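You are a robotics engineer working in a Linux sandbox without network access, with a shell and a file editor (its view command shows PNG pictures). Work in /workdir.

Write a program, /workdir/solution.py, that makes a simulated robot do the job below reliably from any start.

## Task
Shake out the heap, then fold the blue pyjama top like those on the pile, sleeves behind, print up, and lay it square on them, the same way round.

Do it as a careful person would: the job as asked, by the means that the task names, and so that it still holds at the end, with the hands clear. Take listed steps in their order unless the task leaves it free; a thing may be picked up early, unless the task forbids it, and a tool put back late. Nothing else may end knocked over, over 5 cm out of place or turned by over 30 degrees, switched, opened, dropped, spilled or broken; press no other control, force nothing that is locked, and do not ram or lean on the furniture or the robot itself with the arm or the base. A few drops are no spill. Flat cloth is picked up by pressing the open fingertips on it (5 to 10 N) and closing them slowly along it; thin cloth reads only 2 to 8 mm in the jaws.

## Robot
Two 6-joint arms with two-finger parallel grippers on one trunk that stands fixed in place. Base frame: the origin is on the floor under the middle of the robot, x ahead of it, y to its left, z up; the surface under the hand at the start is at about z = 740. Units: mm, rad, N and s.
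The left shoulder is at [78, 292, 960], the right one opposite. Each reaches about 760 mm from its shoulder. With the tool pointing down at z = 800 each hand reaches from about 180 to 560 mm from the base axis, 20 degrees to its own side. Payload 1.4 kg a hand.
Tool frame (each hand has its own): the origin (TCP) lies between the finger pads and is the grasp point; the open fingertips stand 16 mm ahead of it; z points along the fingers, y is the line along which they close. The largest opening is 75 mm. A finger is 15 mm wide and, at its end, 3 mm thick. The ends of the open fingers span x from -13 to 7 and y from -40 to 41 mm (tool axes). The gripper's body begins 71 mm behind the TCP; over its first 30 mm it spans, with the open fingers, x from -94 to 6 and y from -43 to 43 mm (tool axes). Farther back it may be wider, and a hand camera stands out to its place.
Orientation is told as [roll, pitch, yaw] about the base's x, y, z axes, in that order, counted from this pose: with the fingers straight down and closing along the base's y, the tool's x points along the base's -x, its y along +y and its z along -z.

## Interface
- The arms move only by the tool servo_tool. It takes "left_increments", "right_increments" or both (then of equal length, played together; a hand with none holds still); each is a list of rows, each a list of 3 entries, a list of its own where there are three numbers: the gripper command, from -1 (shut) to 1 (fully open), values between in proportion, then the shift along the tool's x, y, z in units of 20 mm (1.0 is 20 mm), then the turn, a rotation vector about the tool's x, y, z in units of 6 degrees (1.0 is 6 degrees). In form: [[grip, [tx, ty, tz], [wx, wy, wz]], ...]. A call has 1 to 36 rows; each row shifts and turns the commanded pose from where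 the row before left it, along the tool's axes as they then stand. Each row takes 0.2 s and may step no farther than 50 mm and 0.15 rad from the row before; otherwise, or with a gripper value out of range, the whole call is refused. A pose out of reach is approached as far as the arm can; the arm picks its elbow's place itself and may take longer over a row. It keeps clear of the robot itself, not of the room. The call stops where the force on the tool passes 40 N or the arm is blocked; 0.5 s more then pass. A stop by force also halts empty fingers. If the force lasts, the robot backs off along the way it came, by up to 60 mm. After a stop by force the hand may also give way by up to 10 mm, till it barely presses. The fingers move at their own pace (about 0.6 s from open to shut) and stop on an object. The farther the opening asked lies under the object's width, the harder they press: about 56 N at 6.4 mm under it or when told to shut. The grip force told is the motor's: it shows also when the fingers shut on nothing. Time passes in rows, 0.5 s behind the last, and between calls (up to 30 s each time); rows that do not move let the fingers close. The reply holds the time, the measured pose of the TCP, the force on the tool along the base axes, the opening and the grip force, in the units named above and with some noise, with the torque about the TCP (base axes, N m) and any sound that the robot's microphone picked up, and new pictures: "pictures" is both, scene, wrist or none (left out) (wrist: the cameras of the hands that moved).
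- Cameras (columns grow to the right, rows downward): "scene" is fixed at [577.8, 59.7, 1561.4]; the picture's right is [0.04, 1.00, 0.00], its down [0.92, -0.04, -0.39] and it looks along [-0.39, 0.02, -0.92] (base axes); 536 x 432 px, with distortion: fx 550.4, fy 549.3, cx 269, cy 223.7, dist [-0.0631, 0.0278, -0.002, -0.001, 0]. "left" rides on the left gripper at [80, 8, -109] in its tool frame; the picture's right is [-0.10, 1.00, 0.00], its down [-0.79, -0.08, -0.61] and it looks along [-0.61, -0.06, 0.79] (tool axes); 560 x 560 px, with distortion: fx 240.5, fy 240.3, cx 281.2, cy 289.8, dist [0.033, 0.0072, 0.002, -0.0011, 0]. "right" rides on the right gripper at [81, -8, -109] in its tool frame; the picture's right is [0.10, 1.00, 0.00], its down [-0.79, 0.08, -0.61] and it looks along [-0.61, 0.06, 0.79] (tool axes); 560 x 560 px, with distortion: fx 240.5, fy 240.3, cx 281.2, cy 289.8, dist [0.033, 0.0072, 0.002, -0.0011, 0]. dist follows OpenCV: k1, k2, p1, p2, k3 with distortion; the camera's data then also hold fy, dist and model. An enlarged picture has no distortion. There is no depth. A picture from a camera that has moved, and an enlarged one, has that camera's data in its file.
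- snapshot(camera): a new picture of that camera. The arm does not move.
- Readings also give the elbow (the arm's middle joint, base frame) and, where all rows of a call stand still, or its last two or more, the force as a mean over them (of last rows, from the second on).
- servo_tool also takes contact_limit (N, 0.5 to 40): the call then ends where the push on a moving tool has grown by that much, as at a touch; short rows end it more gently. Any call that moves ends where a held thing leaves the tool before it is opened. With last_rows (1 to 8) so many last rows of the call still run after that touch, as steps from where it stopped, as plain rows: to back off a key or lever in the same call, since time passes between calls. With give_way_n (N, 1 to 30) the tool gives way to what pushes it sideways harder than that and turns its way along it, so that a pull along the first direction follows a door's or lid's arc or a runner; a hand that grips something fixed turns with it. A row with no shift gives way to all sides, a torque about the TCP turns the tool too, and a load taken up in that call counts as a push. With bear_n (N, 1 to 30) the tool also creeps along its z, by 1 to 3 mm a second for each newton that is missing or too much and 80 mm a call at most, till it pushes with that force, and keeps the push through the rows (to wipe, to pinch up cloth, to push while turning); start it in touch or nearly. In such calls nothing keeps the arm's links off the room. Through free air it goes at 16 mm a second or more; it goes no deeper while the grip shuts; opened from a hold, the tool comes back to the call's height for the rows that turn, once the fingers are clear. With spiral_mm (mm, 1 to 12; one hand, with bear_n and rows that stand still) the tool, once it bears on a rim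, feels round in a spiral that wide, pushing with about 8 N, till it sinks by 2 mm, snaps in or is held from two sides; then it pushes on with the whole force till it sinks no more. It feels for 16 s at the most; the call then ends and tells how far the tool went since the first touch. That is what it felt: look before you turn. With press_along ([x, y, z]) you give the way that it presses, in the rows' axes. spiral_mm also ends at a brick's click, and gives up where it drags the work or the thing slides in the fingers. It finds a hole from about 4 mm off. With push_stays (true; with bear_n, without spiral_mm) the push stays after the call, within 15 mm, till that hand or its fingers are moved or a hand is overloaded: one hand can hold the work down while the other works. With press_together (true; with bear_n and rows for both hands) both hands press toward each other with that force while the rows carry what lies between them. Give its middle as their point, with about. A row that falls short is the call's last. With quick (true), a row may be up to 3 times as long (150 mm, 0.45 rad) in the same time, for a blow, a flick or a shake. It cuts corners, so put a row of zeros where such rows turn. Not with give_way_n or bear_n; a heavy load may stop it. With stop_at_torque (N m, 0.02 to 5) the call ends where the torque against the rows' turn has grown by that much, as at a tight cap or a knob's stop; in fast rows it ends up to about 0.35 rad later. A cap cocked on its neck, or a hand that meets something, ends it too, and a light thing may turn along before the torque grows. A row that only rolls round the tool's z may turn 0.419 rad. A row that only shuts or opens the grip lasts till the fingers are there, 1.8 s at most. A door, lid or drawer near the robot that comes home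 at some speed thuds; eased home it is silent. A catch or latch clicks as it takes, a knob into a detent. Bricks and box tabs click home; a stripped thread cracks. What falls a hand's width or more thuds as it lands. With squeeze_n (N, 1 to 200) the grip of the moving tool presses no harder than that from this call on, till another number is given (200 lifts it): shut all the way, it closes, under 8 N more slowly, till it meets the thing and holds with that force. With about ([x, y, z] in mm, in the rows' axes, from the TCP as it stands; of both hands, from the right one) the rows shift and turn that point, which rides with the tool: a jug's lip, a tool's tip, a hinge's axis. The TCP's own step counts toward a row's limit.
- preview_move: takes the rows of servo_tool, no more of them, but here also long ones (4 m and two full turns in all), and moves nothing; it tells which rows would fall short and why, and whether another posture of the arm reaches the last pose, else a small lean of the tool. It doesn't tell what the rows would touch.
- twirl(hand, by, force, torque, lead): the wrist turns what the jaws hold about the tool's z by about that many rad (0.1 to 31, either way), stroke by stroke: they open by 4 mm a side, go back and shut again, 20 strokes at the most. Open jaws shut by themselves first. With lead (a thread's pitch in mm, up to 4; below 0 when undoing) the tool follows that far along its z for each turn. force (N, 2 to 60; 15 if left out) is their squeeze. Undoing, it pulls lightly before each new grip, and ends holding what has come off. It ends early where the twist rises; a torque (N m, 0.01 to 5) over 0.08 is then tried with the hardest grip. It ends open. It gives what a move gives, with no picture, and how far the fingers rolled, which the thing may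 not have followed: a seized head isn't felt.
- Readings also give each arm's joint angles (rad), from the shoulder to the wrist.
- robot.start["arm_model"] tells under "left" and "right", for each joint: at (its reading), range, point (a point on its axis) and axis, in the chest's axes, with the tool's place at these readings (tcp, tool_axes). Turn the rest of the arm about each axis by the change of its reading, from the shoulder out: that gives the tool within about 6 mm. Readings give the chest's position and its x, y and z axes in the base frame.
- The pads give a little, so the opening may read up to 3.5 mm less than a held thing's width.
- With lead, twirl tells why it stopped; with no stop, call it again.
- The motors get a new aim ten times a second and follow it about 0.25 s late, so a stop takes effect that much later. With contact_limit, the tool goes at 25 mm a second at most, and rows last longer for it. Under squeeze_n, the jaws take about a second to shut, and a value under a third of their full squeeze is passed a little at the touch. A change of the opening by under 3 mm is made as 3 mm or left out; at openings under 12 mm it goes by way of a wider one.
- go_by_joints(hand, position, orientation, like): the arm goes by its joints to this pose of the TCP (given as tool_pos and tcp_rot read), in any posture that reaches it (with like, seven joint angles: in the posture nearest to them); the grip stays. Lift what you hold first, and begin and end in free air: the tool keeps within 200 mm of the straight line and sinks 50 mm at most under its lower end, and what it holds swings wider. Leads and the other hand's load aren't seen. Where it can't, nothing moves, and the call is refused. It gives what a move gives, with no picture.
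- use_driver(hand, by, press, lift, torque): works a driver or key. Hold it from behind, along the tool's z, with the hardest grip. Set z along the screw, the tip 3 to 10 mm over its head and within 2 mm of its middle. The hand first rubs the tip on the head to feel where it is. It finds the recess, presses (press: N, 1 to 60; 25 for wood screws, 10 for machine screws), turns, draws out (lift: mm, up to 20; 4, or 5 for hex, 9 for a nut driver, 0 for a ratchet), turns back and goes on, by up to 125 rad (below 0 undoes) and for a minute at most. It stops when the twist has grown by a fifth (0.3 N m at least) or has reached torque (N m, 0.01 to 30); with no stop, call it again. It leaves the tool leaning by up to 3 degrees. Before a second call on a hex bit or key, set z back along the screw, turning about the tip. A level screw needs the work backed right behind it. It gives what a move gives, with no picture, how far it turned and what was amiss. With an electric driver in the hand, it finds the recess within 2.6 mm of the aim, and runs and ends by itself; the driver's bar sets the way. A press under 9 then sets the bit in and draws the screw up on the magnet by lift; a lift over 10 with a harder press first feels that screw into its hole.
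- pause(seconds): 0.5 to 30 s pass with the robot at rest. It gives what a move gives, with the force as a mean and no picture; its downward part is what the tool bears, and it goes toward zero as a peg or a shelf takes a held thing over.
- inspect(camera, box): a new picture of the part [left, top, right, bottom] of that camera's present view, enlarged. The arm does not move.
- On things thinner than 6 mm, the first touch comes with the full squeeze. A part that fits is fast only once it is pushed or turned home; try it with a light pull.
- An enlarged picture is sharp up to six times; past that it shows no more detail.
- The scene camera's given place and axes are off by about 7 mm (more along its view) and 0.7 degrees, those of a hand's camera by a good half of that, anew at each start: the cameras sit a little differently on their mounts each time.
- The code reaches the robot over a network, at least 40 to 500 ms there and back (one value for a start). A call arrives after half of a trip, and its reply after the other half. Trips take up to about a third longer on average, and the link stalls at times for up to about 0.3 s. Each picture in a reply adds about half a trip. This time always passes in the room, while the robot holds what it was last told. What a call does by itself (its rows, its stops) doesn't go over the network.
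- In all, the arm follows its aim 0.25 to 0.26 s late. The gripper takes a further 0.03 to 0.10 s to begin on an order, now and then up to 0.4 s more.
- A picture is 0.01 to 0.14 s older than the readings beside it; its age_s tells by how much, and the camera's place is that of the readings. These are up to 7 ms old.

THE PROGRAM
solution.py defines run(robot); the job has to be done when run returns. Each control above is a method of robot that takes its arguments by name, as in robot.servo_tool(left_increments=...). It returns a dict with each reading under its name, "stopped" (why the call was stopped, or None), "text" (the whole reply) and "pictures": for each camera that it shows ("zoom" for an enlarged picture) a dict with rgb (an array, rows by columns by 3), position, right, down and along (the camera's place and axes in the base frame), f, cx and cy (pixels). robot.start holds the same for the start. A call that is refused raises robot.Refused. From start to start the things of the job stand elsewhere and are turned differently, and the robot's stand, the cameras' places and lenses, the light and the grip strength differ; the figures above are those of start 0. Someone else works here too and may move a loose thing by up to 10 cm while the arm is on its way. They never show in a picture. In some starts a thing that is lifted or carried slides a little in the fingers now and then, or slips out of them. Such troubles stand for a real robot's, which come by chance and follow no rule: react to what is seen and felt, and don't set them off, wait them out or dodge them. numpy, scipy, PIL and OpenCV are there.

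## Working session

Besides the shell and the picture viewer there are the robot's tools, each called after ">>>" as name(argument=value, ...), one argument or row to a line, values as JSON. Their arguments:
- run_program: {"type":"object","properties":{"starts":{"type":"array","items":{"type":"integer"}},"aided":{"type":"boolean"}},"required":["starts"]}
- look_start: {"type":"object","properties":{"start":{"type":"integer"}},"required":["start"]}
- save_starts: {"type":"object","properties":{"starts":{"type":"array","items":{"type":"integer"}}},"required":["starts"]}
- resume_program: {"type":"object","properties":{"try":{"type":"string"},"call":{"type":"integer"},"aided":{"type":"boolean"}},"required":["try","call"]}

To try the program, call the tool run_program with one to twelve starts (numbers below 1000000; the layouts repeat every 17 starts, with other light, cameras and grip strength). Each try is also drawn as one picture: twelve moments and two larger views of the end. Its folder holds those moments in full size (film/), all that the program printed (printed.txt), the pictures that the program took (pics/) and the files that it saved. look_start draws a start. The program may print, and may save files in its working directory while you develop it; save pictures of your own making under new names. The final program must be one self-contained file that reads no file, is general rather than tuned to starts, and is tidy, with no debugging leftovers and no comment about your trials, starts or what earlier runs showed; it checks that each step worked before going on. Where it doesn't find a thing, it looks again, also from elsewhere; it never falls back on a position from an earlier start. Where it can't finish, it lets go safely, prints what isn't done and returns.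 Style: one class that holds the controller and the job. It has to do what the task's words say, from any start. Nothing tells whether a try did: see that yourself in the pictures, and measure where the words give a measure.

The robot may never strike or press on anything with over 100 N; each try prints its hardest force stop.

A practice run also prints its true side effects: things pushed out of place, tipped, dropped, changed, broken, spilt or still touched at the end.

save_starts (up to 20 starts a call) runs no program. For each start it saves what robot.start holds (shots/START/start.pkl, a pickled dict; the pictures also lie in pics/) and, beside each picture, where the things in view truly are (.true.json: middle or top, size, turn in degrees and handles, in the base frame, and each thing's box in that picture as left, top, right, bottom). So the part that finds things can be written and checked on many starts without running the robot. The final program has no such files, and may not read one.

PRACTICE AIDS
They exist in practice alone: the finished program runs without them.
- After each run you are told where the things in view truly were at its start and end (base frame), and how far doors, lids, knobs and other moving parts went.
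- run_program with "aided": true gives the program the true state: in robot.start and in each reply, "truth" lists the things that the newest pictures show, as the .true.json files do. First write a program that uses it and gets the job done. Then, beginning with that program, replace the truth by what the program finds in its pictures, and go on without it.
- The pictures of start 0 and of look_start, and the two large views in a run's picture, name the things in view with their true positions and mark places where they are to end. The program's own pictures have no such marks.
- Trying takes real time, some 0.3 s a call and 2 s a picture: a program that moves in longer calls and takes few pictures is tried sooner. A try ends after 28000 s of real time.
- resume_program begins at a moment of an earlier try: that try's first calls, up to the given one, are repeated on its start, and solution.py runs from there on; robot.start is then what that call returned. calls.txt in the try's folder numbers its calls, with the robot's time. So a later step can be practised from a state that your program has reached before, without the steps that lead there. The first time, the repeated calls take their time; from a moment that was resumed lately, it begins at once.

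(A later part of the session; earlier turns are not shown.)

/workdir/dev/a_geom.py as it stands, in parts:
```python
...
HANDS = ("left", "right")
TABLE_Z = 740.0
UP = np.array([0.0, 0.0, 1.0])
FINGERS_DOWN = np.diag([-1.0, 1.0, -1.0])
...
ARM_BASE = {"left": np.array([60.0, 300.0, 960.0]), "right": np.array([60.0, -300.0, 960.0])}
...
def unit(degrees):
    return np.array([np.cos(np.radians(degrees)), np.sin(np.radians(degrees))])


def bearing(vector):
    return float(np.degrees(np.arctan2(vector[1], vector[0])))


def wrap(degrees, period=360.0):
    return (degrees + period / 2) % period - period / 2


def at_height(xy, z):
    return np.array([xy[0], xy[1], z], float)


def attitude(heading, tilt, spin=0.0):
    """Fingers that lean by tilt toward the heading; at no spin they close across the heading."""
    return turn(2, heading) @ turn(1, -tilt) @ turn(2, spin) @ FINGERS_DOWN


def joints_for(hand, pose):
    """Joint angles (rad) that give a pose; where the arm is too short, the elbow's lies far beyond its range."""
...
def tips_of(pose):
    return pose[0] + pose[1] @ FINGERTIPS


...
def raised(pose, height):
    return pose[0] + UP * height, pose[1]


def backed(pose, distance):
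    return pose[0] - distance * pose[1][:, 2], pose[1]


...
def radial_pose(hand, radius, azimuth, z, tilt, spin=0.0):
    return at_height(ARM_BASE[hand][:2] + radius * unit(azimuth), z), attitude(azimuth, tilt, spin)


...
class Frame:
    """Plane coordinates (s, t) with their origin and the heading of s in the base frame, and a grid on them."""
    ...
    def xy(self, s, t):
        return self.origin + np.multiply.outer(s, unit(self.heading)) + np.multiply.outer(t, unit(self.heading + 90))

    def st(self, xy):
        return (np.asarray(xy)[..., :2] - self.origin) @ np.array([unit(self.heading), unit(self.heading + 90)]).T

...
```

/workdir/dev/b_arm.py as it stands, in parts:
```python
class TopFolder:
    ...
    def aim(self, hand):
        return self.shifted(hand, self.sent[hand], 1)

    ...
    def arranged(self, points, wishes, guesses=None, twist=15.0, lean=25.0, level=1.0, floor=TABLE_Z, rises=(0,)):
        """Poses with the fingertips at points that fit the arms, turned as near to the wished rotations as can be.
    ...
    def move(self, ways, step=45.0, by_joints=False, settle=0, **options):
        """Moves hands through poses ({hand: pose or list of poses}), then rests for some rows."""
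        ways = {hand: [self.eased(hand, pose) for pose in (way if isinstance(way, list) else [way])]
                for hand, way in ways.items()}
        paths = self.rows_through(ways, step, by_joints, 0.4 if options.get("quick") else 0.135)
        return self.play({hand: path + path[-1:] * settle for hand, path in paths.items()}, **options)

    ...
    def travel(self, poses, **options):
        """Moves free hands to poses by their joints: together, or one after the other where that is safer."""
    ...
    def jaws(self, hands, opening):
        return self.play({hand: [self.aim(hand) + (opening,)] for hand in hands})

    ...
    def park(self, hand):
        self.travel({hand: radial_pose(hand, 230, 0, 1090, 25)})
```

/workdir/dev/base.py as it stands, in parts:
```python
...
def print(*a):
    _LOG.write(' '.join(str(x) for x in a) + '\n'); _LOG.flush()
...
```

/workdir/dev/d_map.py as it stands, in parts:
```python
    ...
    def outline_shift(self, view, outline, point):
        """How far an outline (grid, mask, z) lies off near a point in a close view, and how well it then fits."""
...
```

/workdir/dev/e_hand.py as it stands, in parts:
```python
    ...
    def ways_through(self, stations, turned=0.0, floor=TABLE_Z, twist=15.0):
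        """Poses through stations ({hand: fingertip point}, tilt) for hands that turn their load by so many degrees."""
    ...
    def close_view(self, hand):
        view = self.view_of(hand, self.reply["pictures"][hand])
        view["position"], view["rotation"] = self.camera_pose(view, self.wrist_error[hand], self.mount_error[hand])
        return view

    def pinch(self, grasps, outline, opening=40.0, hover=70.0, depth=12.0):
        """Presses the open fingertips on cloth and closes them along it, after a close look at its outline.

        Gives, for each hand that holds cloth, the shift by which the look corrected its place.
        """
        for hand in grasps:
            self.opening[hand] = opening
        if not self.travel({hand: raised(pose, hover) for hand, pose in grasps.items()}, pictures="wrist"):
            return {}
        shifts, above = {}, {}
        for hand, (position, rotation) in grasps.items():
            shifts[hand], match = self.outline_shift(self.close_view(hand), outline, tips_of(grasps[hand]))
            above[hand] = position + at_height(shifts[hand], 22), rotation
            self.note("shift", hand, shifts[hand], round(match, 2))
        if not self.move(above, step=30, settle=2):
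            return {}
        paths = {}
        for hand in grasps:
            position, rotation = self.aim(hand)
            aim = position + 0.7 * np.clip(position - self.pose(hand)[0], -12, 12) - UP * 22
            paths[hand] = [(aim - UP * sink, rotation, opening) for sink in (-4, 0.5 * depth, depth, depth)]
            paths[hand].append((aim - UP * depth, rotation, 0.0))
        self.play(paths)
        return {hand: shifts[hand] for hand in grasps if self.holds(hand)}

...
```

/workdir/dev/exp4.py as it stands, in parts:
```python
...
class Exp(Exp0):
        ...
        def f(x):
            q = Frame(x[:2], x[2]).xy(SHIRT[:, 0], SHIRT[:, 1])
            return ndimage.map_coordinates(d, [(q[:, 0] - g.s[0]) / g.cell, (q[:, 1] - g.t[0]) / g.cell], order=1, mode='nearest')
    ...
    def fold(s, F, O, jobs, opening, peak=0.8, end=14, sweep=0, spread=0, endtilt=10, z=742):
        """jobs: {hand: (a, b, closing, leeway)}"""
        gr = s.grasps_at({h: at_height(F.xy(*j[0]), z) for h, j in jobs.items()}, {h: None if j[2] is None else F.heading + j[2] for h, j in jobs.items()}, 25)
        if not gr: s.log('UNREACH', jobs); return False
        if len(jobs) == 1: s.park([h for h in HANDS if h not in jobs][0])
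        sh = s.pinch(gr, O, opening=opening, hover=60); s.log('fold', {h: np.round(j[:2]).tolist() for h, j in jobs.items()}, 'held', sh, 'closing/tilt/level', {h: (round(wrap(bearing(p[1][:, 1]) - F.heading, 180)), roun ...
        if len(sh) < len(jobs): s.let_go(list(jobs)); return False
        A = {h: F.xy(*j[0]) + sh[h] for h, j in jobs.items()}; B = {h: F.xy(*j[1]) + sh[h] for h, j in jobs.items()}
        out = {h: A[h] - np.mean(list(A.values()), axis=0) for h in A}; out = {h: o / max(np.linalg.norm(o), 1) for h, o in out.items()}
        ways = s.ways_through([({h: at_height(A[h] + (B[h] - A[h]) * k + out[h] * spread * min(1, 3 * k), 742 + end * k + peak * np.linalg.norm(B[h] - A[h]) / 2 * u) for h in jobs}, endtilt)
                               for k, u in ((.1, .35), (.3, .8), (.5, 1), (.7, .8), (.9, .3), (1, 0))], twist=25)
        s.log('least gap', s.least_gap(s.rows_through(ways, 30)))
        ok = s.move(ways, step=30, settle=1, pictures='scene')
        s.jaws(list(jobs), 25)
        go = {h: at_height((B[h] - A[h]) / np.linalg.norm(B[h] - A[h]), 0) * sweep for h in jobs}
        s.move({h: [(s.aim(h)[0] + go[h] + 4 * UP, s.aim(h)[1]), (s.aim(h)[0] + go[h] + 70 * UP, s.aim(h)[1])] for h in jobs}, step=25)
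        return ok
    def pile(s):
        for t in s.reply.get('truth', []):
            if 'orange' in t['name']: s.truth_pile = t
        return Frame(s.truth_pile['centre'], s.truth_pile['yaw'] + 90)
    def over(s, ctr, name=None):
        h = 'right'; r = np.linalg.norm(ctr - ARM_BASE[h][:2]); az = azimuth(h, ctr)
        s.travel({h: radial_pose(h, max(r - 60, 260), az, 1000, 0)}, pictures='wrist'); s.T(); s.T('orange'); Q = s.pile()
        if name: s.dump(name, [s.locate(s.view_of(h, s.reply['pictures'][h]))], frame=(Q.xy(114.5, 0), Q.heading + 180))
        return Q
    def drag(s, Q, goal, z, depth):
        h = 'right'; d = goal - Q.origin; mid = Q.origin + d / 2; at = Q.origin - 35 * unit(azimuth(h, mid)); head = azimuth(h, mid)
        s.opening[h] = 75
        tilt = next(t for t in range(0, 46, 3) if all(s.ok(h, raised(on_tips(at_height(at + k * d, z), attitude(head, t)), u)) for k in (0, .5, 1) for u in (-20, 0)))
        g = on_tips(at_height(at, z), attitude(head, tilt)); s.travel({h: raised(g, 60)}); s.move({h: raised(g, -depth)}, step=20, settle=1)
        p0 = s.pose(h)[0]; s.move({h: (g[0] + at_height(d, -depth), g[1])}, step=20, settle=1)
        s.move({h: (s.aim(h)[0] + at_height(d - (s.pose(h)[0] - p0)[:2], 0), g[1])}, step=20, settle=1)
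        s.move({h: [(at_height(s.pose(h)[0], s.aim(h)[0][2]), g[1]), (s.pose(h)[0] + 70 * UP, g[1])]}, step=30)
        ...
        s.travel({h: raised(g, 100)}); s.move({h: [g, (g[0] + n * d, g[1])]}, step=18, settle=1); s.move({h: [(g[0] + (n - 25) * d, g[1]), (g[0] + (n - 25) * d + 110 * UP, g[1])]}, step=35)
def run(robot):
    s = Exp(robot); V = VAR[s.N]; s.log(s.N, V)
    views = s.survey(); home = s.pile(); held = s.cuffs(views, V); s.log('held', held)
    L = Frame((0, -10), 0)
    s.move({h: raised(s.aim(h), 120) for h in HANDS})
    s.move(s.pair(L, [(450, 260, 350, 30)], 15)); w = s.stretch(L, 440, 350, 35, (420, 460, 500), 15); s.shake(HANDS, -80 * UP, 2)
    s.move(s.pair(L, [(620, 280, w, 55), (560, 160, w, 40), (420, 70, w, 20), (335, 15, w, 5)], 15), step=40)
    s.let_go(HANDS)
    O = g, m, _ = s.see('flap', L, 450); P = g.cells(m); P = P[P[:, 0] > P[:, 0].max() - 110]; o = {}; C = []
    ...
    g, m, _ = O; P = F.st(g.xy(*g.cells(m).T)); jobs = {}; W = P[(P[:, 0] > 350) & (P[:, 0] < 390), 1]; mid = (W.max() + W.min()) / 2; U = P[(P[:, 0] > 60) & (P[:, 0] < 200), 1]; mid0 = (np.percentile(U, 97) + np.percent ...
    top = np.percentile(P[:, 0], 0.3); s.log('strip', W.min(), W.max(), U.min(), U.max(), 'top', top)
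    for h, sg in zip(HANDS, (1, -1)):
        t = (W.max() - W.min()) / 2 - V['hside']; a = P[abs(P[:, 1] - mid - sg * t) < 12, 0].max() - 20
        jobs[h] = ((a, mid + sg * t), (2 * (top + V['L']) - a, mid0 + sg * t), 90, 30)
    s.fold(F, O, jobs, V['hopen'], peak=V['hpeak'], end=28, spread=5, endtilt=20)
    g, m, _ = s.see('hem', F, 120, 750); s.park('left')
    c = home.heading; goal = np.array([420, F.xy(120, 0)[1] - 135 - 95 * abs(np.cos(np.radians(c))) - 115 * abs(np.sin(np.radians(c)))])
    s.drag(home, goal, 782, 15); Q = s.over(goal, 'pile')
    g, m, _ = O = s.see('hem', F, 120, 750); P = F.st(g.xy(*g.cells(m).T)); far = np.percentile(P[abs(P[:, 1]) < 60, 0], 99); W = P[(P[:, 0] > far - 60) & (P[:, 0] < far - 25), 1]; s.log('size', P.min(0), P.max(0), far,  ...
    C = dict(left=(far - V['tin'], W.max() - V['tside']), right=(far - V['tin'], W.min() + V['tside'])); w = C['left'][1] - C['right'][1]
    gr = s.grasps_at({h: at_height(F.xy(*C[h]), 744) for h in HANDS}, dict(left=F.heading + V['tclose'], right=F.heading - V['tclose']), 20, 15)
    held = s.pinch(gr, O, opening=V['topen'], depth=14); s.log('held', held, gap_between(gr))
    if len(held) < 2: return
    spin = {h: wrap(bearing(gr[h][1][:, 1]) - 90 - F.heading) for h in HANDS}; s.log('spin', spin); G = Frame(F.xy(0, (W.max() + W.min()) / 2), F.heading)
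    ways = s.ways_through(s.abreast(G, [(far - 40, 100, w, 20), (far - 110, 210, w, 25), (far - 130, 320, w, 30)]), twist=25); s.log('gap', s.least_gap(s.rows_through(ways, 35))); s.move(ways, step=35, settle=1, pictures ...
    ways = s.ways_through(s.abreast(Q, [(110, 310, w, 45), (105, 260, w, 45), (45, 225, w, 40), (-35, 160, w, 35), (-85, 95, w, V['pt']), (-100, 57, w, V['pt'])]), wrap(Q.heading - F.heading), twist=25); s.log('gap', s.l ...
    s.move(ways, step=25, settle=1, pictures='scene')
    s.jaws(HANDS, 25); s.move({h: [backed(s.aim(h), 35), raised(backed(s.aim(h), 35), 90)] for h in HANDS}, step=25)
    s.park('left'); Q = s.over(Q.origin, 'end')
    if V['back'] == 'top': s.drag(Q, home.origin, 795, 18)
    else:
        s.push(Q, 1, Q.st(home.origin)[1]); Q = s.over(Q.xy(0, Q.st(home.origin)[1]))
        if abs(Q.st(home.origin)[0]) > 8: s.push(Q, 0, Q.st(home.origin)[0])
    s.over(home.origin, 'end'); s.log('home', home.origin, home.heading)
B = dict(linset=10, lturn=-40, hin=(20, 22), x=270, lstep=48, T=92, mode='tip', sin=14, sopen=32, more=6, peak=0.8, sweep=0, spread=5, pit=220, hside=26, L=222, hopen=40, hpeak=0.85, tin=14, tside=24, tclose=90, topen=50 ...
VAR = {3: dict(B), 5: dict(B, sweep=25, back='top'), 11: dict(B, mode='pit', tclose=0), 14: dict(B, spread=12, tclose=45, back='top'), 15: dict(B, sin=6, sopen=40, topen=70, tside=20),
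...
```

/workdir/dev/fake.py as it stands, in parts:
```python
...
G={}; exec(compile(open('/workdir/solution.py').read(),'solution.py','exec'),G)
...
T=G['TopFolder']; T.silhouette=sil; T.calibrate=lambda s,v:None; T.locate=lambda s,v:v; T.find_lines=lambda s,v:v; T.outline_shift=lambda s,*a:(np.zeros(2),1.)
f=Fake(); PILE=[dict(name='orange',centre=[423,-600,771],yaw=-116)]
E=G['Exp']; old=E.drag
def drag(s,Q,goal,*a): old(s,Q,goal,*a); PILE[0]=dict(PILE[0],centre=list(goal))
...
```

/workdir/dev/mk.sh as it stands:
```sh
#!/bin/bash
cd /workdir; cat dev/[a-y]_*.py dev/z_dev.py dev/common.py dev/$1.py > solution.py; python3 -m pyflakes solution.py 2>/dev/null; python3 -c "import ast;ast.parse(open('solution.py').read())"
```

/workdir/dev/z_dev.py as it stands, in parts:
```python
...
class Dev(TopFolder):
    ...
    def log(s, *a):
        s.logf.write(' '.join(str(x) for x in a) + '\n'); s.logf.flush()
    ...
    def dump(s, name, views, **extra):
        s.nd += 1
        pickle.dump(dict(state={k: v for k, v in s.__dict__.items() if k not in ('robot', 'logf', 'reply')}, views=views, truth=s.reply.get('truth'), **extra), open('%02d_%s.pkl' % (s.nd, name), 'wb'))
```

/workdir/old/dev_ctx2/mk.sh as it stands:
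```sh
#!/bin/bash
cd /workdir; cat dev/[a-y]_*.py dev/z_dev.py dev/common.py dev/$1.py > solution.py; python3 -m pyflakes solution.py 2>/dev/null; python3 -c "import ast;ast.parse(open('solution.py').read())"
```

```bash
cd /workdir; for k in 3 13 14 5 8 22 4 20; do echo "== $k"; sed -n '/^strip/,$p' runs/017_start$k/log.txt | grep -vE "blue|^shift|^fold|least" | sed 's/np.float64//g; s/array//g; s/.*orange pyjama top., .centre.:/ORANGE/; s/.size.*yaw.://; s/, .tilt.*//; s/real [0-9]*//' | awk '/ORANGE|^size|^held|^spin|^gap|^push|PUSH|^home/{print;next} /\| r/ && !/\| l/{print}' | cut -c1-150 | tr -s ' ' | sed 's/ g7[0-9.]*//' | paste -sd';' | cut -c1-1700; done
```

```text
== 3
t 153.7 | r [ 339 -500 858] e[-2 -4 10] F[-2 2 3];t 155.6 | r [ 339 -500 783] e[ 2 -6 15] F[-1 -1 1];t 159.0 | r [ 384 -274 783] e[ 3 -6 11] F[-4 -1 1];t 160.2 | r [ 383 -274 783] e[ 4 -7 12] F[-3 -1 1];t 161.8 | r [ 386 -280 865] e[ 1 -2 1] F[ 1 0 -3];t 163.7 | r [ 360 -288 1000] e[ 0 -1 0] F[ 0 -1 -3];ORANGE [395.0, -322.0, 771.0], -136.0;size [ -2. -188.] [226. 86.] 217.99999999999994 -156.0 70.00000000000001;held {'left': ([5., 9.])} 58.33429351536597
== 13
t 132.0 | r [ 463 -598 859] e[ 3 -3 16] F[-1 0 1];t 133.7 | r [ 463 -599 784] e[ 4 -2 16] F[ 3 -3 2];t 138.0 | r [ 382 -279 784] e[ 8 -7 9] F[ 3 -1 1];t 139.1 | r [ 378 -274 784] e[ 8 -5 9] F[ 4 -1 1];t 140.6 | r [ 386 -280 863] e[ 2 -2 1] F[-1 1 -4];t 142.3 | r [ 360 -294 1000] e[2 0 3] F[4 1 0];ORANGE [416.0, -354.0, 771.0], -100.0;size [ 26. -232.] [218. 230.] 213.99999999999997 -226.0 198.0;held {} 256.5541255322988
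== 14
t 137.4 | r [ 441 -659 859] e[-6 0 -1] F[-10 10 -2];t 139.0 | r [ 441 -660 784] e[-1 -3 16] F[ 0 -1 4];t 144.2 | r [ 381 -240 784] e[ 28 -11 8] F[ 2 -4 6];t 145.4 | r [ 352 -233 784] e[35 -4 9] F[ 4 -1 6];t 147.0 | r [ 387 -237 863] e[ -1 -1 -11] F[ 0 0 -4];t 148.8 | r [ 360 -264 1000] e[ 1 2 -10] F[-2 0 -2];ORANGE [420.0, -261.0, 771.0], -123.0;size [ 6. -204.] [234. 82.] 224.00000000000003 -155.99999999999997 70.00000000000001;held {'left': ([-3., 1.]), 'right': ([ 6., -6.])} 64.47561218785324;spin {'left': (-44.309166762428504), 'right': (44.38503707815565)};gap 63.06971526534409;gap 76.85728696826786 end closing [-39, 53];t 180.5 | r [ 360 -267 1000] e[ 0 -1 -3] F[-4 -2 -2] g25.0;ORANGE [420.0, -261.0, 771.0], -123.0;t 182.5 | r [ 381 -244 872] e[-2 -2 -5] F[5 0 1];t 184.3 | r [ 381 -244 794] e[-1 -1 8] F[ 0 -1 10];t 189.4 | r [ 441 -659 794] e[-2 1 12] F[-5 7 2];t 190.4 | r [ 443 -662 794] e[-3 3 12] F[-2 4 2];t 191.8 | r [ 440 -659 876] e[ -3 1 -13] F[ 3 -4 -1];t 193.2 | r [ 431 -632 1001] e[-3 -3 -4] F[ 2 -4 0];ORANGE [454.0, -605.0, 771.0], -88.0;home [ 480. -676.] -24.0
== 5
t 147.1 | r [ 307 -666 858] e[ 8 -5 -7] F[-4 5 0];t 148.9 | r [ 307 -666 783] e[ 12 -10 10] F[-3 6 6];t 154.2 | r [ 386 -237 783] e[ 10 -15 7] F[-4 -5 9];t 155.4 | r [ 389 -232 783] e[ 8 -14 7] F[-4 -3 8];t 157.0 | r [ 397 -246 860] e[ 3 -4 -13] F[ 3 1 -3];t 159.0 | r [ 360 -262 1000] e[ 3 -6 -15] F[ 0 1 -2];ORANGE [422.0, -258.0, 771.0], -101.0;size [ -4. -180.] [206. 68.] 202.0 -150.0 67.99999999999999;held {'left': ([3., 8.]), 'right': ([10., -4.])} 53.660546633415066;spin {'left': (-2.9728398006699024), 'right': (1.2577307105486284)};gap 79.0064099552987;gap 50.989611645083045 end closing [-12, -5];t 197.3 | r [ 362 -265 1000] e[-3 3 -4] F[-5 0 -2] g25.0;ORANGE [423.0, -266.0, 771.0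], -100.0;t 199.5 | r [ 390 -248 871] e[-6 -2 -2] F[4 1 2];t 201.3 | r [ 390 -248 793] e[-5 -1 10] F[1 0 8];t 206.7 | r [ 308 -666 793] e[-5 5 11] F[-3 6 1];t 207.8 | r [ 308 -671 793] e[-6 7 10] F[-3 7 1];t 209.4 | r [ 302 -664 873] e[-5 2 -6] F[-4 6 -4];t 211.2 | r [ 304 -633 1001] e[-1 -2 -8] F[-1 1 -3];ORANGE [345.0, -653.0, 771.0], -99.0;home [ 341. -684.] -10.0
== 8
t 173.0 | r [ 454 -562 858] e[-4 1 -2] F[1 0 0];t 174.6 | r [ 455 -562 783] e[-4 -2 13] F[-5 3 5];t 178.4 | r [ 384 -277 783] e[ 7 -14 9] F[ 4 -5 10];t 179.4 | r [ 373 -264 783] e[ 12 -14 9] F[ 4 -5 10];t 180.8 | r [ 385 -278 862] e[ -6 -3 -12] F[ 1 1 -3];t 182.4 | r [ 360 -290 1000] e[ 3 0 -13] F[-2 -1 -3];ORANGE [425.0, -294.0, 771.0], -63.0;size [ -0. -122.] [210. 104.] 202.00000000000003 -96.00000000000001 104.00000000000001;held {'left': ([12., 2.]), 'right': ([ 9., -2.])} 53.64034579143831;spin {'left': (-4.683435908471779), 'right': (-0.8852410806989042)};gap 60.16056661557195;gap 73.67204306008949 end closing [-17, -1];t 213.1 | r [ 365 -295 1000] e[ 2 -3 -4] F[-4 0 -2] g24.8;ORANGE [424.0, -295.0, 771.0], -62.0;t 214.8 | r [ 387 -283 871] e[ 3 -3 0] F[3 0 1];t 216.4 | r [ 387 -283 793] e[ 4 -2 9] F[1 0 7];t 220.2 | r [ 454 -562 793] e[ 2 1 11] F[-6 6 3];t 221.2 | r [ 456 -565 793] e[ 1 4 11] F[-6 6 1];t 222.6 | r [ 456 -561 875] e[ 1 -1 -9] F[-3 3 -3];t 224.0 | r [ 437 -540 1001] e[ 4 -1 -6] F[ 2 -2 0];ORANGE [487.0, -553.0, 771.0], -55.0;home [ 491. -574.] 26.0
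== 22
t 209.3 | r [ 308 -666 858] e[0 2 5] F[-2 3 0];t 211.2 | r [ 308 -666 783] e[ 4 -4 14] F[ 1 -2 3];t 216.6 | r [ 387 -247 783] e[ 1 -7 8] F[-5 -2 5];t 217.8 | r [ 390 -244 783] e[-1 -7 8] F[-6 -3 6];t 219.5 | r [ 389 -250 861] e[-2 -2 -8] F[ 0 0 -2];t 221.5 | r [ 360 -271 1000] e[ 1 -3 -6] F[5 0 0];ORANGE [414.0, -275.0, 771.0], -106.0;size [ 10. -106.] [222. 132.] 219.99999999999994 -77.99999999999999 96.0;held {'left': ([-9., -2.]), 'right': ([-1., 0.])} 54.01197645290975;spin {'left': (-87.88251990723944), 'right': (87.90585146801249)};gap 52.691968616294275;gap 52.477526058645765 end closing [-76, 82];t 256.6 | r [ 354 -279 1000] e[-2 -1 -1] F[-4 0 -2] g24.6;ORANGE [414.0, -275.0, 771.0], -106.0;push 1 -413.27756061341336 434.0 0;t 259.9 | r [ 449 -153 864] e[-3 -3 4] F[-4 -1 0];t 267.1 | r [ 327 -578 764] e[2 5 1] F[-2 5 1];t 268.9 | r [ 334 -554 874] e[ 0 2 -9] F[ 0 0 -3];t 273.4 | r [ 266 -620 1001] e[1 1 2] F[-3 4 -2];ORANGE [288.0, -676.0, 771.0], -112.0;push 0 52.13759703936703 -22.0 0;t 275.6 | r [ 147 -619 864] e[ 1 -1 -3] F[ 2 -4 1];t 278.8 | r [ 221 -649 764] e[-8 2 5] F[-4 4 2];t 280.7 | r [ 198 -640 874] e[ 1 2 -8] F[ 0 1 -2];t 282.7 | r [ 304 -633 1001] e[-3 0 1] F[-1 -2 0];ORANGE [331.0, -695.0, 771.0], -112.0;home [ 341. -684.] -10.0
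== 4
t 174.4 | r [ 387 -587 858] e[-3 3 5] F[-5 5 -1];t 176.1 | r [ 387 -587 783] e[ 2 -2 14] F[0 0 3];t 180.3 | r [ 384 -260 783] e[ 6 -7 8] F[ 4 -4 4];t 181.3 | r [ 381 -255 783] e[ 8 -8 7] F[ 4 -2 6];t 182.7 | r [ 389 -262 860] e[-2 -2 -6] F[-2 0 -3];t 184.3 | r [ 360 -278 1000] e[ 0 -1 -7] F[ 2 -2 -2];ORANGE [414.0, -285.0, 771.0], -120.0;size [ 14. -146.] [232. 138.] 230.0 -119.99999999999999 102.00000000000001;held {'left': ([-2., 1.]), 'right': ([ 3., -3.])} 54.717037065646025;spin {'left': (-1.2353709026540685), 'right': (1.1898394850744012)};gap 73.38189391699896;gap 51.32772967200424 end closing [-7, -7];t 219.1 | r [ 354 -288 1000] e[-1 0 0] F[-4 0 -3] g24.5;ORANGE [414.0, -285.0, 771.0], -120.0;push 1 -268.2980021920982 420.0 0;t 221.7 | r [ 477 -175 864] e[-5 -3 5] F[-5 -3 -1];t 227.1 | r [ 329 -432 764] e[ 2 5 -2] F[ 3 1 -1];t 228.7 | r [ 342 -410 874] e[-2 3 -5] F[ 1 -2 -2];t 232.6 | r [ 245 -483 1000] e[ 0 0 -6] F[ 3 -2 0];ORANGE [288.0, -522.0, 771.0], -121.0;NO PUSH 0 155.8905554377694;t 234.2 | r [ 374 -560 1001] e[-6 1 2] F[-3 2 0];ORANGE [288.0, -522.0, 771.0], -121.0;home [ 423. -600.] -26.0
== 20
t 175.8 | r [ 340 -499 858] e[ 2 -2 6] F[1 0 2];t 177.4 | r [ 340 -499 783] e[ 3 -3 12] F[ 1 -1 2];t 180.6 | r [ 384 -278 783] e[ 1 -7 9] F[-4 -3 5];t 181.5 | r [ 386 -274 783] e[ 0 -7 9] F[-4 -2 5];t 182.9 | r [ 386 -281 862] e[-2 -1 -7] F[-1 0 -4];t 184.5 | r [ 360 -290 1000] e[ 0 -1 -7] F[-2 -1 -3];ORANGE [411.0, -297.0, 771.0], -126.0;size [ 12. -146.] [232. 134.] 228.0 -132.0 92.0;held {'left': ([3., 6.]), 'right': ([4., 0.])} 56.335517261485705;spin {'left': (-1.143057947313821), 'right': (0.9700898028535789)};gap 76.65716900150233;gap 51.88329895628053 end closing [-6, -6];t 216.7 | r [ 351 -298 1000] e[ 2 2 -1] F[-6 0 -4] g24.8;ORANGE [411.0, -297.0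, 771.0], -126.0;t 218.4 | r [ 372 -285 872] e[1 1 2] F[1 0 2];t 220.0 | r [ 372 -285 794] e[ 2 0 10] F[-1 0 9];t 222.9 | r [ 337 -498 794] e[3 3 8] F[-2 5 3];t 223.9 | r [ 336 -501 794] e[3 4 8] F[-2 4 4];t 225.3 | r [ 340 -497 872] e[ 0 2 -4] F[ 0 0 -2];t 226.9 | r [ 326 -477 1000] e[2 2 0] F[-5 3 -4];ORANGE [380.0, -459.0, 771.0], -120.0;home [ 376. -510.] -31.0
```

```bash
cd /workdir; OMP_NUM_THREADS=1 python3 dev/st.py 017 '3,13,14,5,8,22,4,20' pile,end:1 2 6
```

```text
(no output)
```

View /workdir/tmp/a.png

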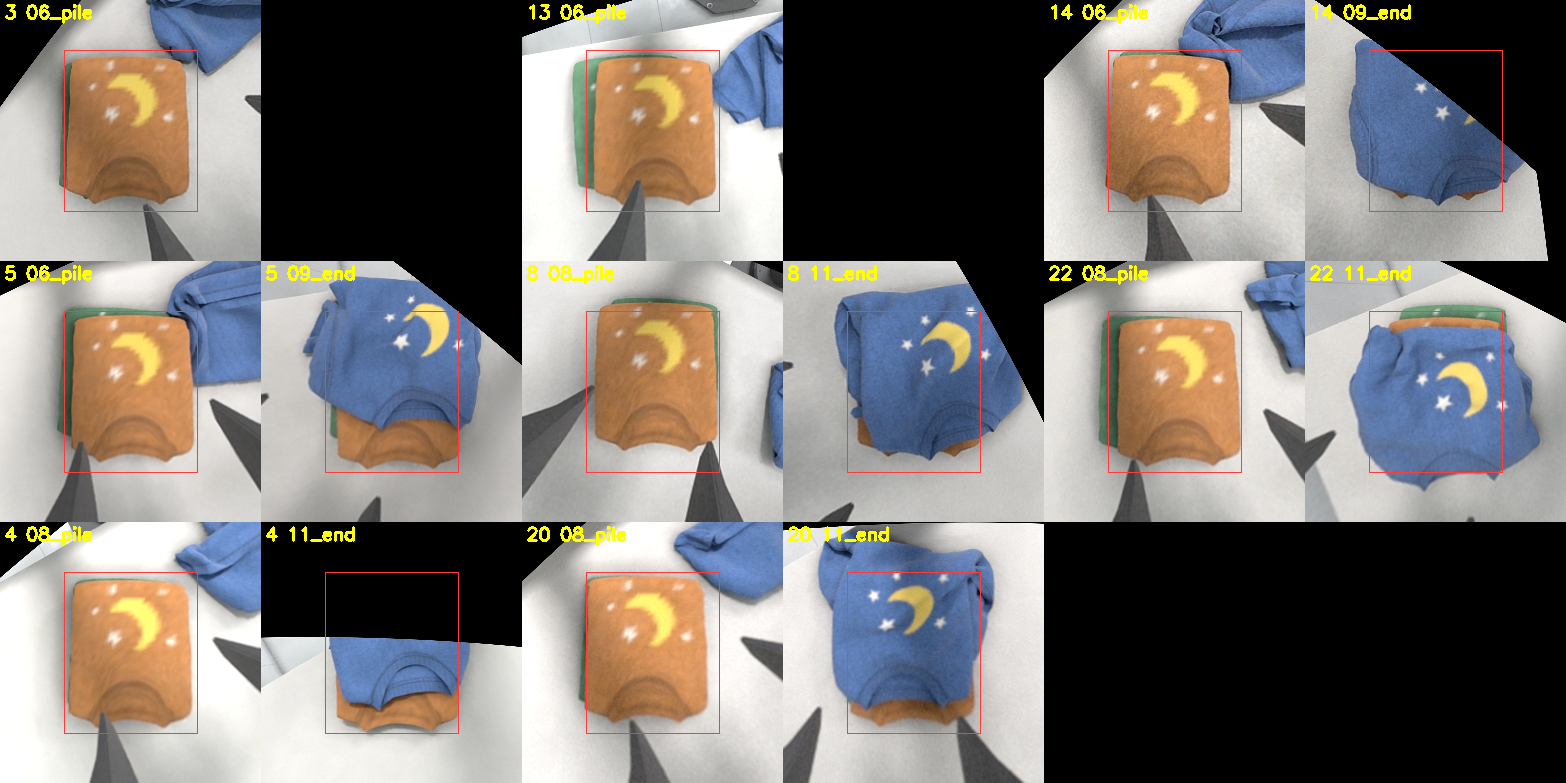

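```bash
cd /workdir
python3 - <<'E'
p='/workdir/dev/e_hand.py'; t=open(p).read()
t=t.replace('''            shifts[hand], match = self.outline_shift(self.close_view(hand), outline, tips_of(grasps[hand]))
            above[hand] = position + at_height(shifts[hand], 22), rotation
            self.note("shift", hand, shifts[hand], round(match, 2))
''','''            view, point = self.close_view(hand), tips_of(grasps[hand])
            shift, match = self.outline_shift(view, outline, point)
            slant = (point - view["position"])[:2] / (view["position"][2] - point[2])
            shifts[hand] = shift - slant * (slant @ shift) / (slant @ slant + 0.5) if match > 0.8 else np.zeros(2)
            above[hand] = position + at_height(shifts[hand] - 16 * rotation[:2, 2], 22), rotation
            self.note("shift", hand, shift, shifts[hand], round(match, 2))
''')
open(p,'w').write(t)
p='/workdir/dev/a_geom.py'; t=open(p).read()
t=t.replace("UP = np.array","PILE_Z = 782.0\nPILE_HALF = np.array([114.5, 94.5])\nUP = np.array",1)
open(p,'w').write(t)
E
cat > dev/g_pile.py <<'E'

    # ------------------------------------------------------------------ pile

    def draw_pile(self, pile, goal):
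        """Presses the right hand's open fingertips on the pile and slides it round the arm's base to a frame."""
        base = ARM_BASE["right"][:2]
        first, last = pile.origin - base, goal.origin - base
        swing, twist = wrap(bearing(last) - bearing(first)), wrap(goal.heading - pile.heading)
        grip = pile.st(pile.origin - np.clip(np.linalg.norm(first) - 520, 0, 85) * unit(bearing(first)))
        count = int(np.clip(np.linalg.norm(last - first) / 70, 1, 8)) + 1
        points, headings = [], []
        for share in np.linspace(0, 1, count):
            radius = np.linalg.norm(first) * (1 - share) + np.linalg.norm(last) * share
            radius += max(370 - radius, 0) * np.sin(np.pi * share)
            frame = Frame(base + radius * unit(bearing(first) + swing * share), pile.heading + twist * share)
            points.append(at_height(frame.xy(*grip), PILE_Z))
            headings.append(bearing(first) + (swing - twist) * 0.3 + twist * share)
        way = []
        for point, heading in zip(points, headings):
            cost, poses = self.arranged({"right": point}, {"right": attitude(heading, 0)},
                                        {"right": way[-1][1] if way else attitude(heading, 20)}, twist=3, level=0.02)
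            if np.isinf(cost):
                return False
            way.append(poses["right"])
        self.opening["right"] = 75.0
        if not self.travel({"right": raised(way[0], 50)}):
            return False
        self.move({"right": raised(way[0], 5)}, step=25, settle=1)
        depth = self.press_depth
        self.move({"right": raised(way[0], -depth - np.clip(self.pose("right")[0] - way[0][0] - 5, -8, 8)[2])}, step=15, settle=1)
        start, sunk = self.pose("right")[0], self.aim("right")[0][2] - way[0][0][2]
        self.move({"right": [raised(pose, sunk) for pose in way[1:]]}, step=22, settle=1)
        short = (way[-1][0] - way[0][0]) - (self.pose("right")[0] - start)
        self.move({"right": (self.aim("right")[0] + at_height(short, 0), way[-1][1])}, step=22, settle=1)
        position, rotation = self.pose("right")
        return self.move({"right": [(at_height(position, self.aim("right")[0][2]), rotation), (position + UP * 70, rotation)]}, step=30)

    def push_way(self, pile, goal):
        """Poses in which the right hand's open fingers push the pile's side straight to a frame, or None."""
        way = pile.st(goal.origin)
        axis = int(abs(way[1]) > abs(way[0]))
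        inward = np.eye(2)[axis] * np.sign(way[axis])
        touch = -way / abs(way[axis]) * PILE_HALF[axis] - 9 * inward
        twist = wrap(goal.heading - pile.heading)
        options = []
        for about, tilt in ((0, 24), (180, -4)):
            poses, total = [], 0.0
            for share, back in ((0, 28), (0, 0), (0.5, 0), (1, 0), (1, 22)):
                frame = Frame(pile.xy(*way * share), pile.heading + twist * share)
                normal = frame.heading + bearing(inward)
                cost, found = self.arranged({"right": at_height(frame.xy(*(touch - back * inward)), TABLE_Z + 9)},
                                            {"right": attitude(normal + about, tilt)}, twist=2, lean=10, level=0.2)
                pose = found["right"]
                leading = np.degrees(np.arcsin(pose[1][:2, 2] @ unit(normal)))
                total += cost if leading > abs(tilt) - 12 and abs(pose[1][2, 1]) < 0.4 else np.inf
                poses.append(raised(pose, 37 * abs(pose[1][2, 1])))
                if np.isinf(total):
                    break
            if np.isfinite(total) and abs(joints_for("right", poses[0])[5] - joints_for("right", poses[-1])[5]) < 2.5:
                options.append((total, poses))
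        return min(options, key=lambda option: option[0])[1] if options else None

    def push_plan(self, pile, home):
        """The next push that brings the pile home, straight or by way of one more, and the frame that it leads to."""
        def slant(start, end):
            way = np.abs(pile.st(end) - pile.st(start))
            return np.degrees(np.arctan2(way.min(), way.max()))

        reach = np.linalg.norm(home.origin - pile.origin)
        twist = np.clip(wrap(home.heading - pile.heading), -reach / 7, reach / 7)
        grid = Frame((pile.origin + home.origin) / 2, pile.heading, (-400, 401), (-400, 401), max(reach / 14, 6))
        options = [(-1e3, home.origin)] if slant(pile.origin, home.origin) < 25 else []
        for stop in grid.points(0).reshape(-1, 3)[:, :2]:
            legs = np.linalg.norm(stop - pile.origin), np.linalg.norm(home.origin - stop)
            if min(legs) > reach / 8 and sum(legs) < 1.7 * reach and self.on_table(stop) > 90:
                slants = slant(pile.origin, stop), slant(stop, home.origin)
                if max(slants) < 22:
                    options.append((np.dot(legs, 1 + np.array(slants) / 40), stop))
        for _, stop in sorted(options, key=lambda option: option[0])[:60]:
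            share = np.linalg.norm(stop - pile.origin) / (np.linalg.norm(stop - pile.origin) + np.linalg.norm(home.origin - stop))
            between = Frame(stop, pile.heading + twist * share)
            way = self.push_way(pile, between)
            if way and (share == 1 or self.push_way(between, Frame(home.origin, pile.heading + twist))):
                return way, between
        return None, pile

    def push_pile(self, way):
        self.opening["right"] = 75.0
        if self.travel({"right": raised(way[0], 80)}):
            self.move({"right": way[:-1]}, step=18, settle=1)
            self.move({"right": [way[-1], raised(way[-1], 90)]}, step=30)
E
python3 - <<'E'
t=open('/workdir/dev/exp4.py').read()
a=t.index("    def drag("); b=t.index("def run(")
t=t[:a]+'''    def on_table(s, p): return 999
    def score(s, Q):
        t = next((t for t in s.reply.get('truth', []) if t['name'].startswith('blue')), None)
        if t: s.log('SCORE', 'corners', Q.st(np.array(t['corners'])).round().astype(int).tolist(), 'neck', Q.st(np.array(t['neck'])).round(), 'top', t['top_z'], 'own', Q.st(np.array(t['own_corners'])).round().astype(int).tolist())
'''+t[b:]
t=t.replace("        if name: s.dump(","        if name == 'end': s.score(Q)\n        if name: s.dump(")
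t=t.replace("radial_pose(h, max(r - 60, 260), az, 1000, 0)","radial_pose(h, max(r - 130, 230), az, 1060, 15)")
t=t.replace("hover=60)","hover=45)")
t=t.replace("    s.drag(home, goal, 782, 15); Q = s.over(goal, 'pile')","    s.press_depth = V['press']; s.log('drawn', s.draw_pile(home, Frame(goal, c * V['keep']))); Q = s.over(goal, 'pile'); s.T('green')")
a=t.index("    s.jaws(HANDS, 25); s.move({h: [backed"); b=t.index("B = dict(")
t=t[:a]+'''    s.jaws(HANDS, V['ropen']); away = {h: at_height(unit(Q.heading + sg * 90), 0) for h, sg in zip(HANDS, (1, -1))}
    s.move({h: backed(s.aim(h), 30) for h in HANDS}, step=20)
    s.move(s.ways_through([({h: tips_of(s.aim(h)) + away[h] * 40 + UP * 70 for h in HANDS}, 10)], twist=40), step=30)
    s.park('left'); Q = s.over(Q.origin, 'end')
    for k in range(4):
        if np.linalg.norm(Q.origin - home.origin) < 12: break
        t0 = time.time(); way, to = s.push_plan(Q, home); s.log('push', Q.origin, Q.heading, '->', to.origin, to.heading, 'cpu', round(time.time() - t0, 1), way and [round(np.degrees(np.arccos(-p[1][2, 2]))) for p in way])
        if not way: break
        s.push_pile(way); Q = s.over(to.origin, 'end'); s.T('green')
    s.log('home', home.origin, home.heading)
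B = dict(linset=10, lturn=-40, hin=(20, 22), x=270, lstep=48, T=92, mode='tip', sin=14, sopen=32, more=6, peak=0.8, sweep=0, spread=5, pit=220, hside=26, L=222, hopen=40, hpeak=0.85, tin=10, tside=22, tclose=0, topen=50, pt=30, press=22, keep=1, ropen=25)
VAR = {3: dict(B, keep=0), 5: dict(B, sweep=25, press=30), 11: dict(B, mode='pit', keep=0, press=30), 14: dict(B, spread=12, tclose=45), 15: dict(B, sin=8, sopen=40, topen=70, tin=15),
       20: dict(B, mode='first', pit=240, tclose=90), 22: dict(B, mode='pit', pit=200, sweep=25, tin=5), 28: dict(B, sin=8, sweep=25, peak=0.6, hpeak=0.6, tclose=90, topen=35, tside=16, tin=16),
       8: dict(B, mode='pit', sin=8, spread=10, topen=35, keep=0.3), 13: dict(B, peak=1.0, hpeak=1.0, spread=0, topen=70, pt=45), 4: dict(B, mode='pit', pit=240, sweep=25, sin=8, pt=10), 6: dict(B, x=300, sweep=15, tclose=45, tside=14, topen=60)}
'''
open('/workdir/dev/exp5.py','w').write(t)
p='/workdir/dev/fake.py'; t=open(p).read()
t=t[:t.index("E=G['Exp']")]+'''E=G['Exp']; old=E.draw_pile; old2=E.push_plan
def draw(s,Q,goal): r=old(s,Q,goal); PILE[0]=dict(PILE[0],centre=list(goal.origin),yaw=goal.heading-90); return r
def plan(s,Q,home): r=old2(s,Q,home); PILE[0]=dict(PILE[0],centre=list(r[1].origin),yaw=r[1].heading-90); return r
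E.draw_pile=draw; E.push_plan=plan
G['run'](f); print(N,'ok t',round(f.t))
'''
t=t.replace("PILE=[dict(name='orange',centre=[423,-600,771],yaw=-116)]","P=dict(zip(range(17),[(519,-519,-94),(-82,-829,-107),(49,-592,-162),(375,-511,-121),(423,-600,-116),(341,-684,-100),(440,-460,-86),(52,-578,-103),(491,-574,-64),(800,-260,-50),(543,-655,-90),(456,-610,-63),(498,-571,-90),(501,-613,-68),(480,-676,-114),(409,-653,-103),(3,-598,-129)]))[N%17]; PILE=[dict(name='orange',centre=P[:2],yaw=P[2])]")
open(p,'w').write(t)
E
dev/mk.sh exp5; for n in 3 11 22 14 13 20; do OMP_NUM_THREADS=1 python3 dev/fake.py $n 2>&1 | tail -8; grep -E "^gap|UNREACH|push|PUSH|drawn" tmp/dry_start$n/log.txt | cut -c1-330 | sed 's/np.float64//g; s/held.*closing.tilt.level//'; done
```

```text
3 ok t 162
gap 45.0592450522507 closing [-37, -24]
drawn True
gap 44.419707450703186
gap 44.341486712772905 end closing [-78, 80]
push [ 420.  -285.6] 0 -> [ 375. -511.] -31.0 cpu 0.1 [4, 4, 4, 4, 4]
11 ok t 194
gap 45.0592450522507 closing [-37, -24]
drawn True
gap 44.41970744620889
gap 44.318457410277006 end closing [-78, 80]
push [ 420.  -281.8] 0 -> [ 456. -610.] 27.0 cpu 0.2 [13, 19, 24, 24, 24]
22 ok t 198
gap 45.0592450522507 closing [-37, -24]
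drawn True
gap 44.419756039582296
gap 42.870102445841525 end closing [-77, 83]
push [ 420.  -258.5] -10 -> [ 341. -684.] -10.0 cpu 0.1 [4, 4, 4, 12, 6]
14 ok t 176
gap 45.0592450522507 closing [-37, -24]
drawn True
gap 44.853058435252635
gap 44.98896273438379 end closing [-42, 50]
push [ 420.  -278.5] -24 -> [ 303.8 -598.6] -24.0 cpu 0.2 [4, 4, 4, 4, 4]
push [ 303.8 -598.6] -24.0 -> [ 480. -676.] -24.0 cpu 0.1 [24, 24, 24, 24, 24]
13 ok t 163
gap 45.0592450522507 closing [-37, -24]
drawn True
gap 44.419707449663036
gap 43.85641724309576 end closing [-83, 81]
push [ 420.  -276.1] 22 -> [ 501. -613.] 22.0 cpu 0.1 [24, 24, 24, 24, 24]
20 ok t 193
gap 45.0592450522507 closing [-37, -24]
drawn True
gap 42.661761961679915
gap 40.632010050272385 end closing [-6, -9]
push [ 420.  -285.6] -31 -> [ 375. -511.] -31.0 cpu 0.1 [4, 4, 4, 4, 4]
```

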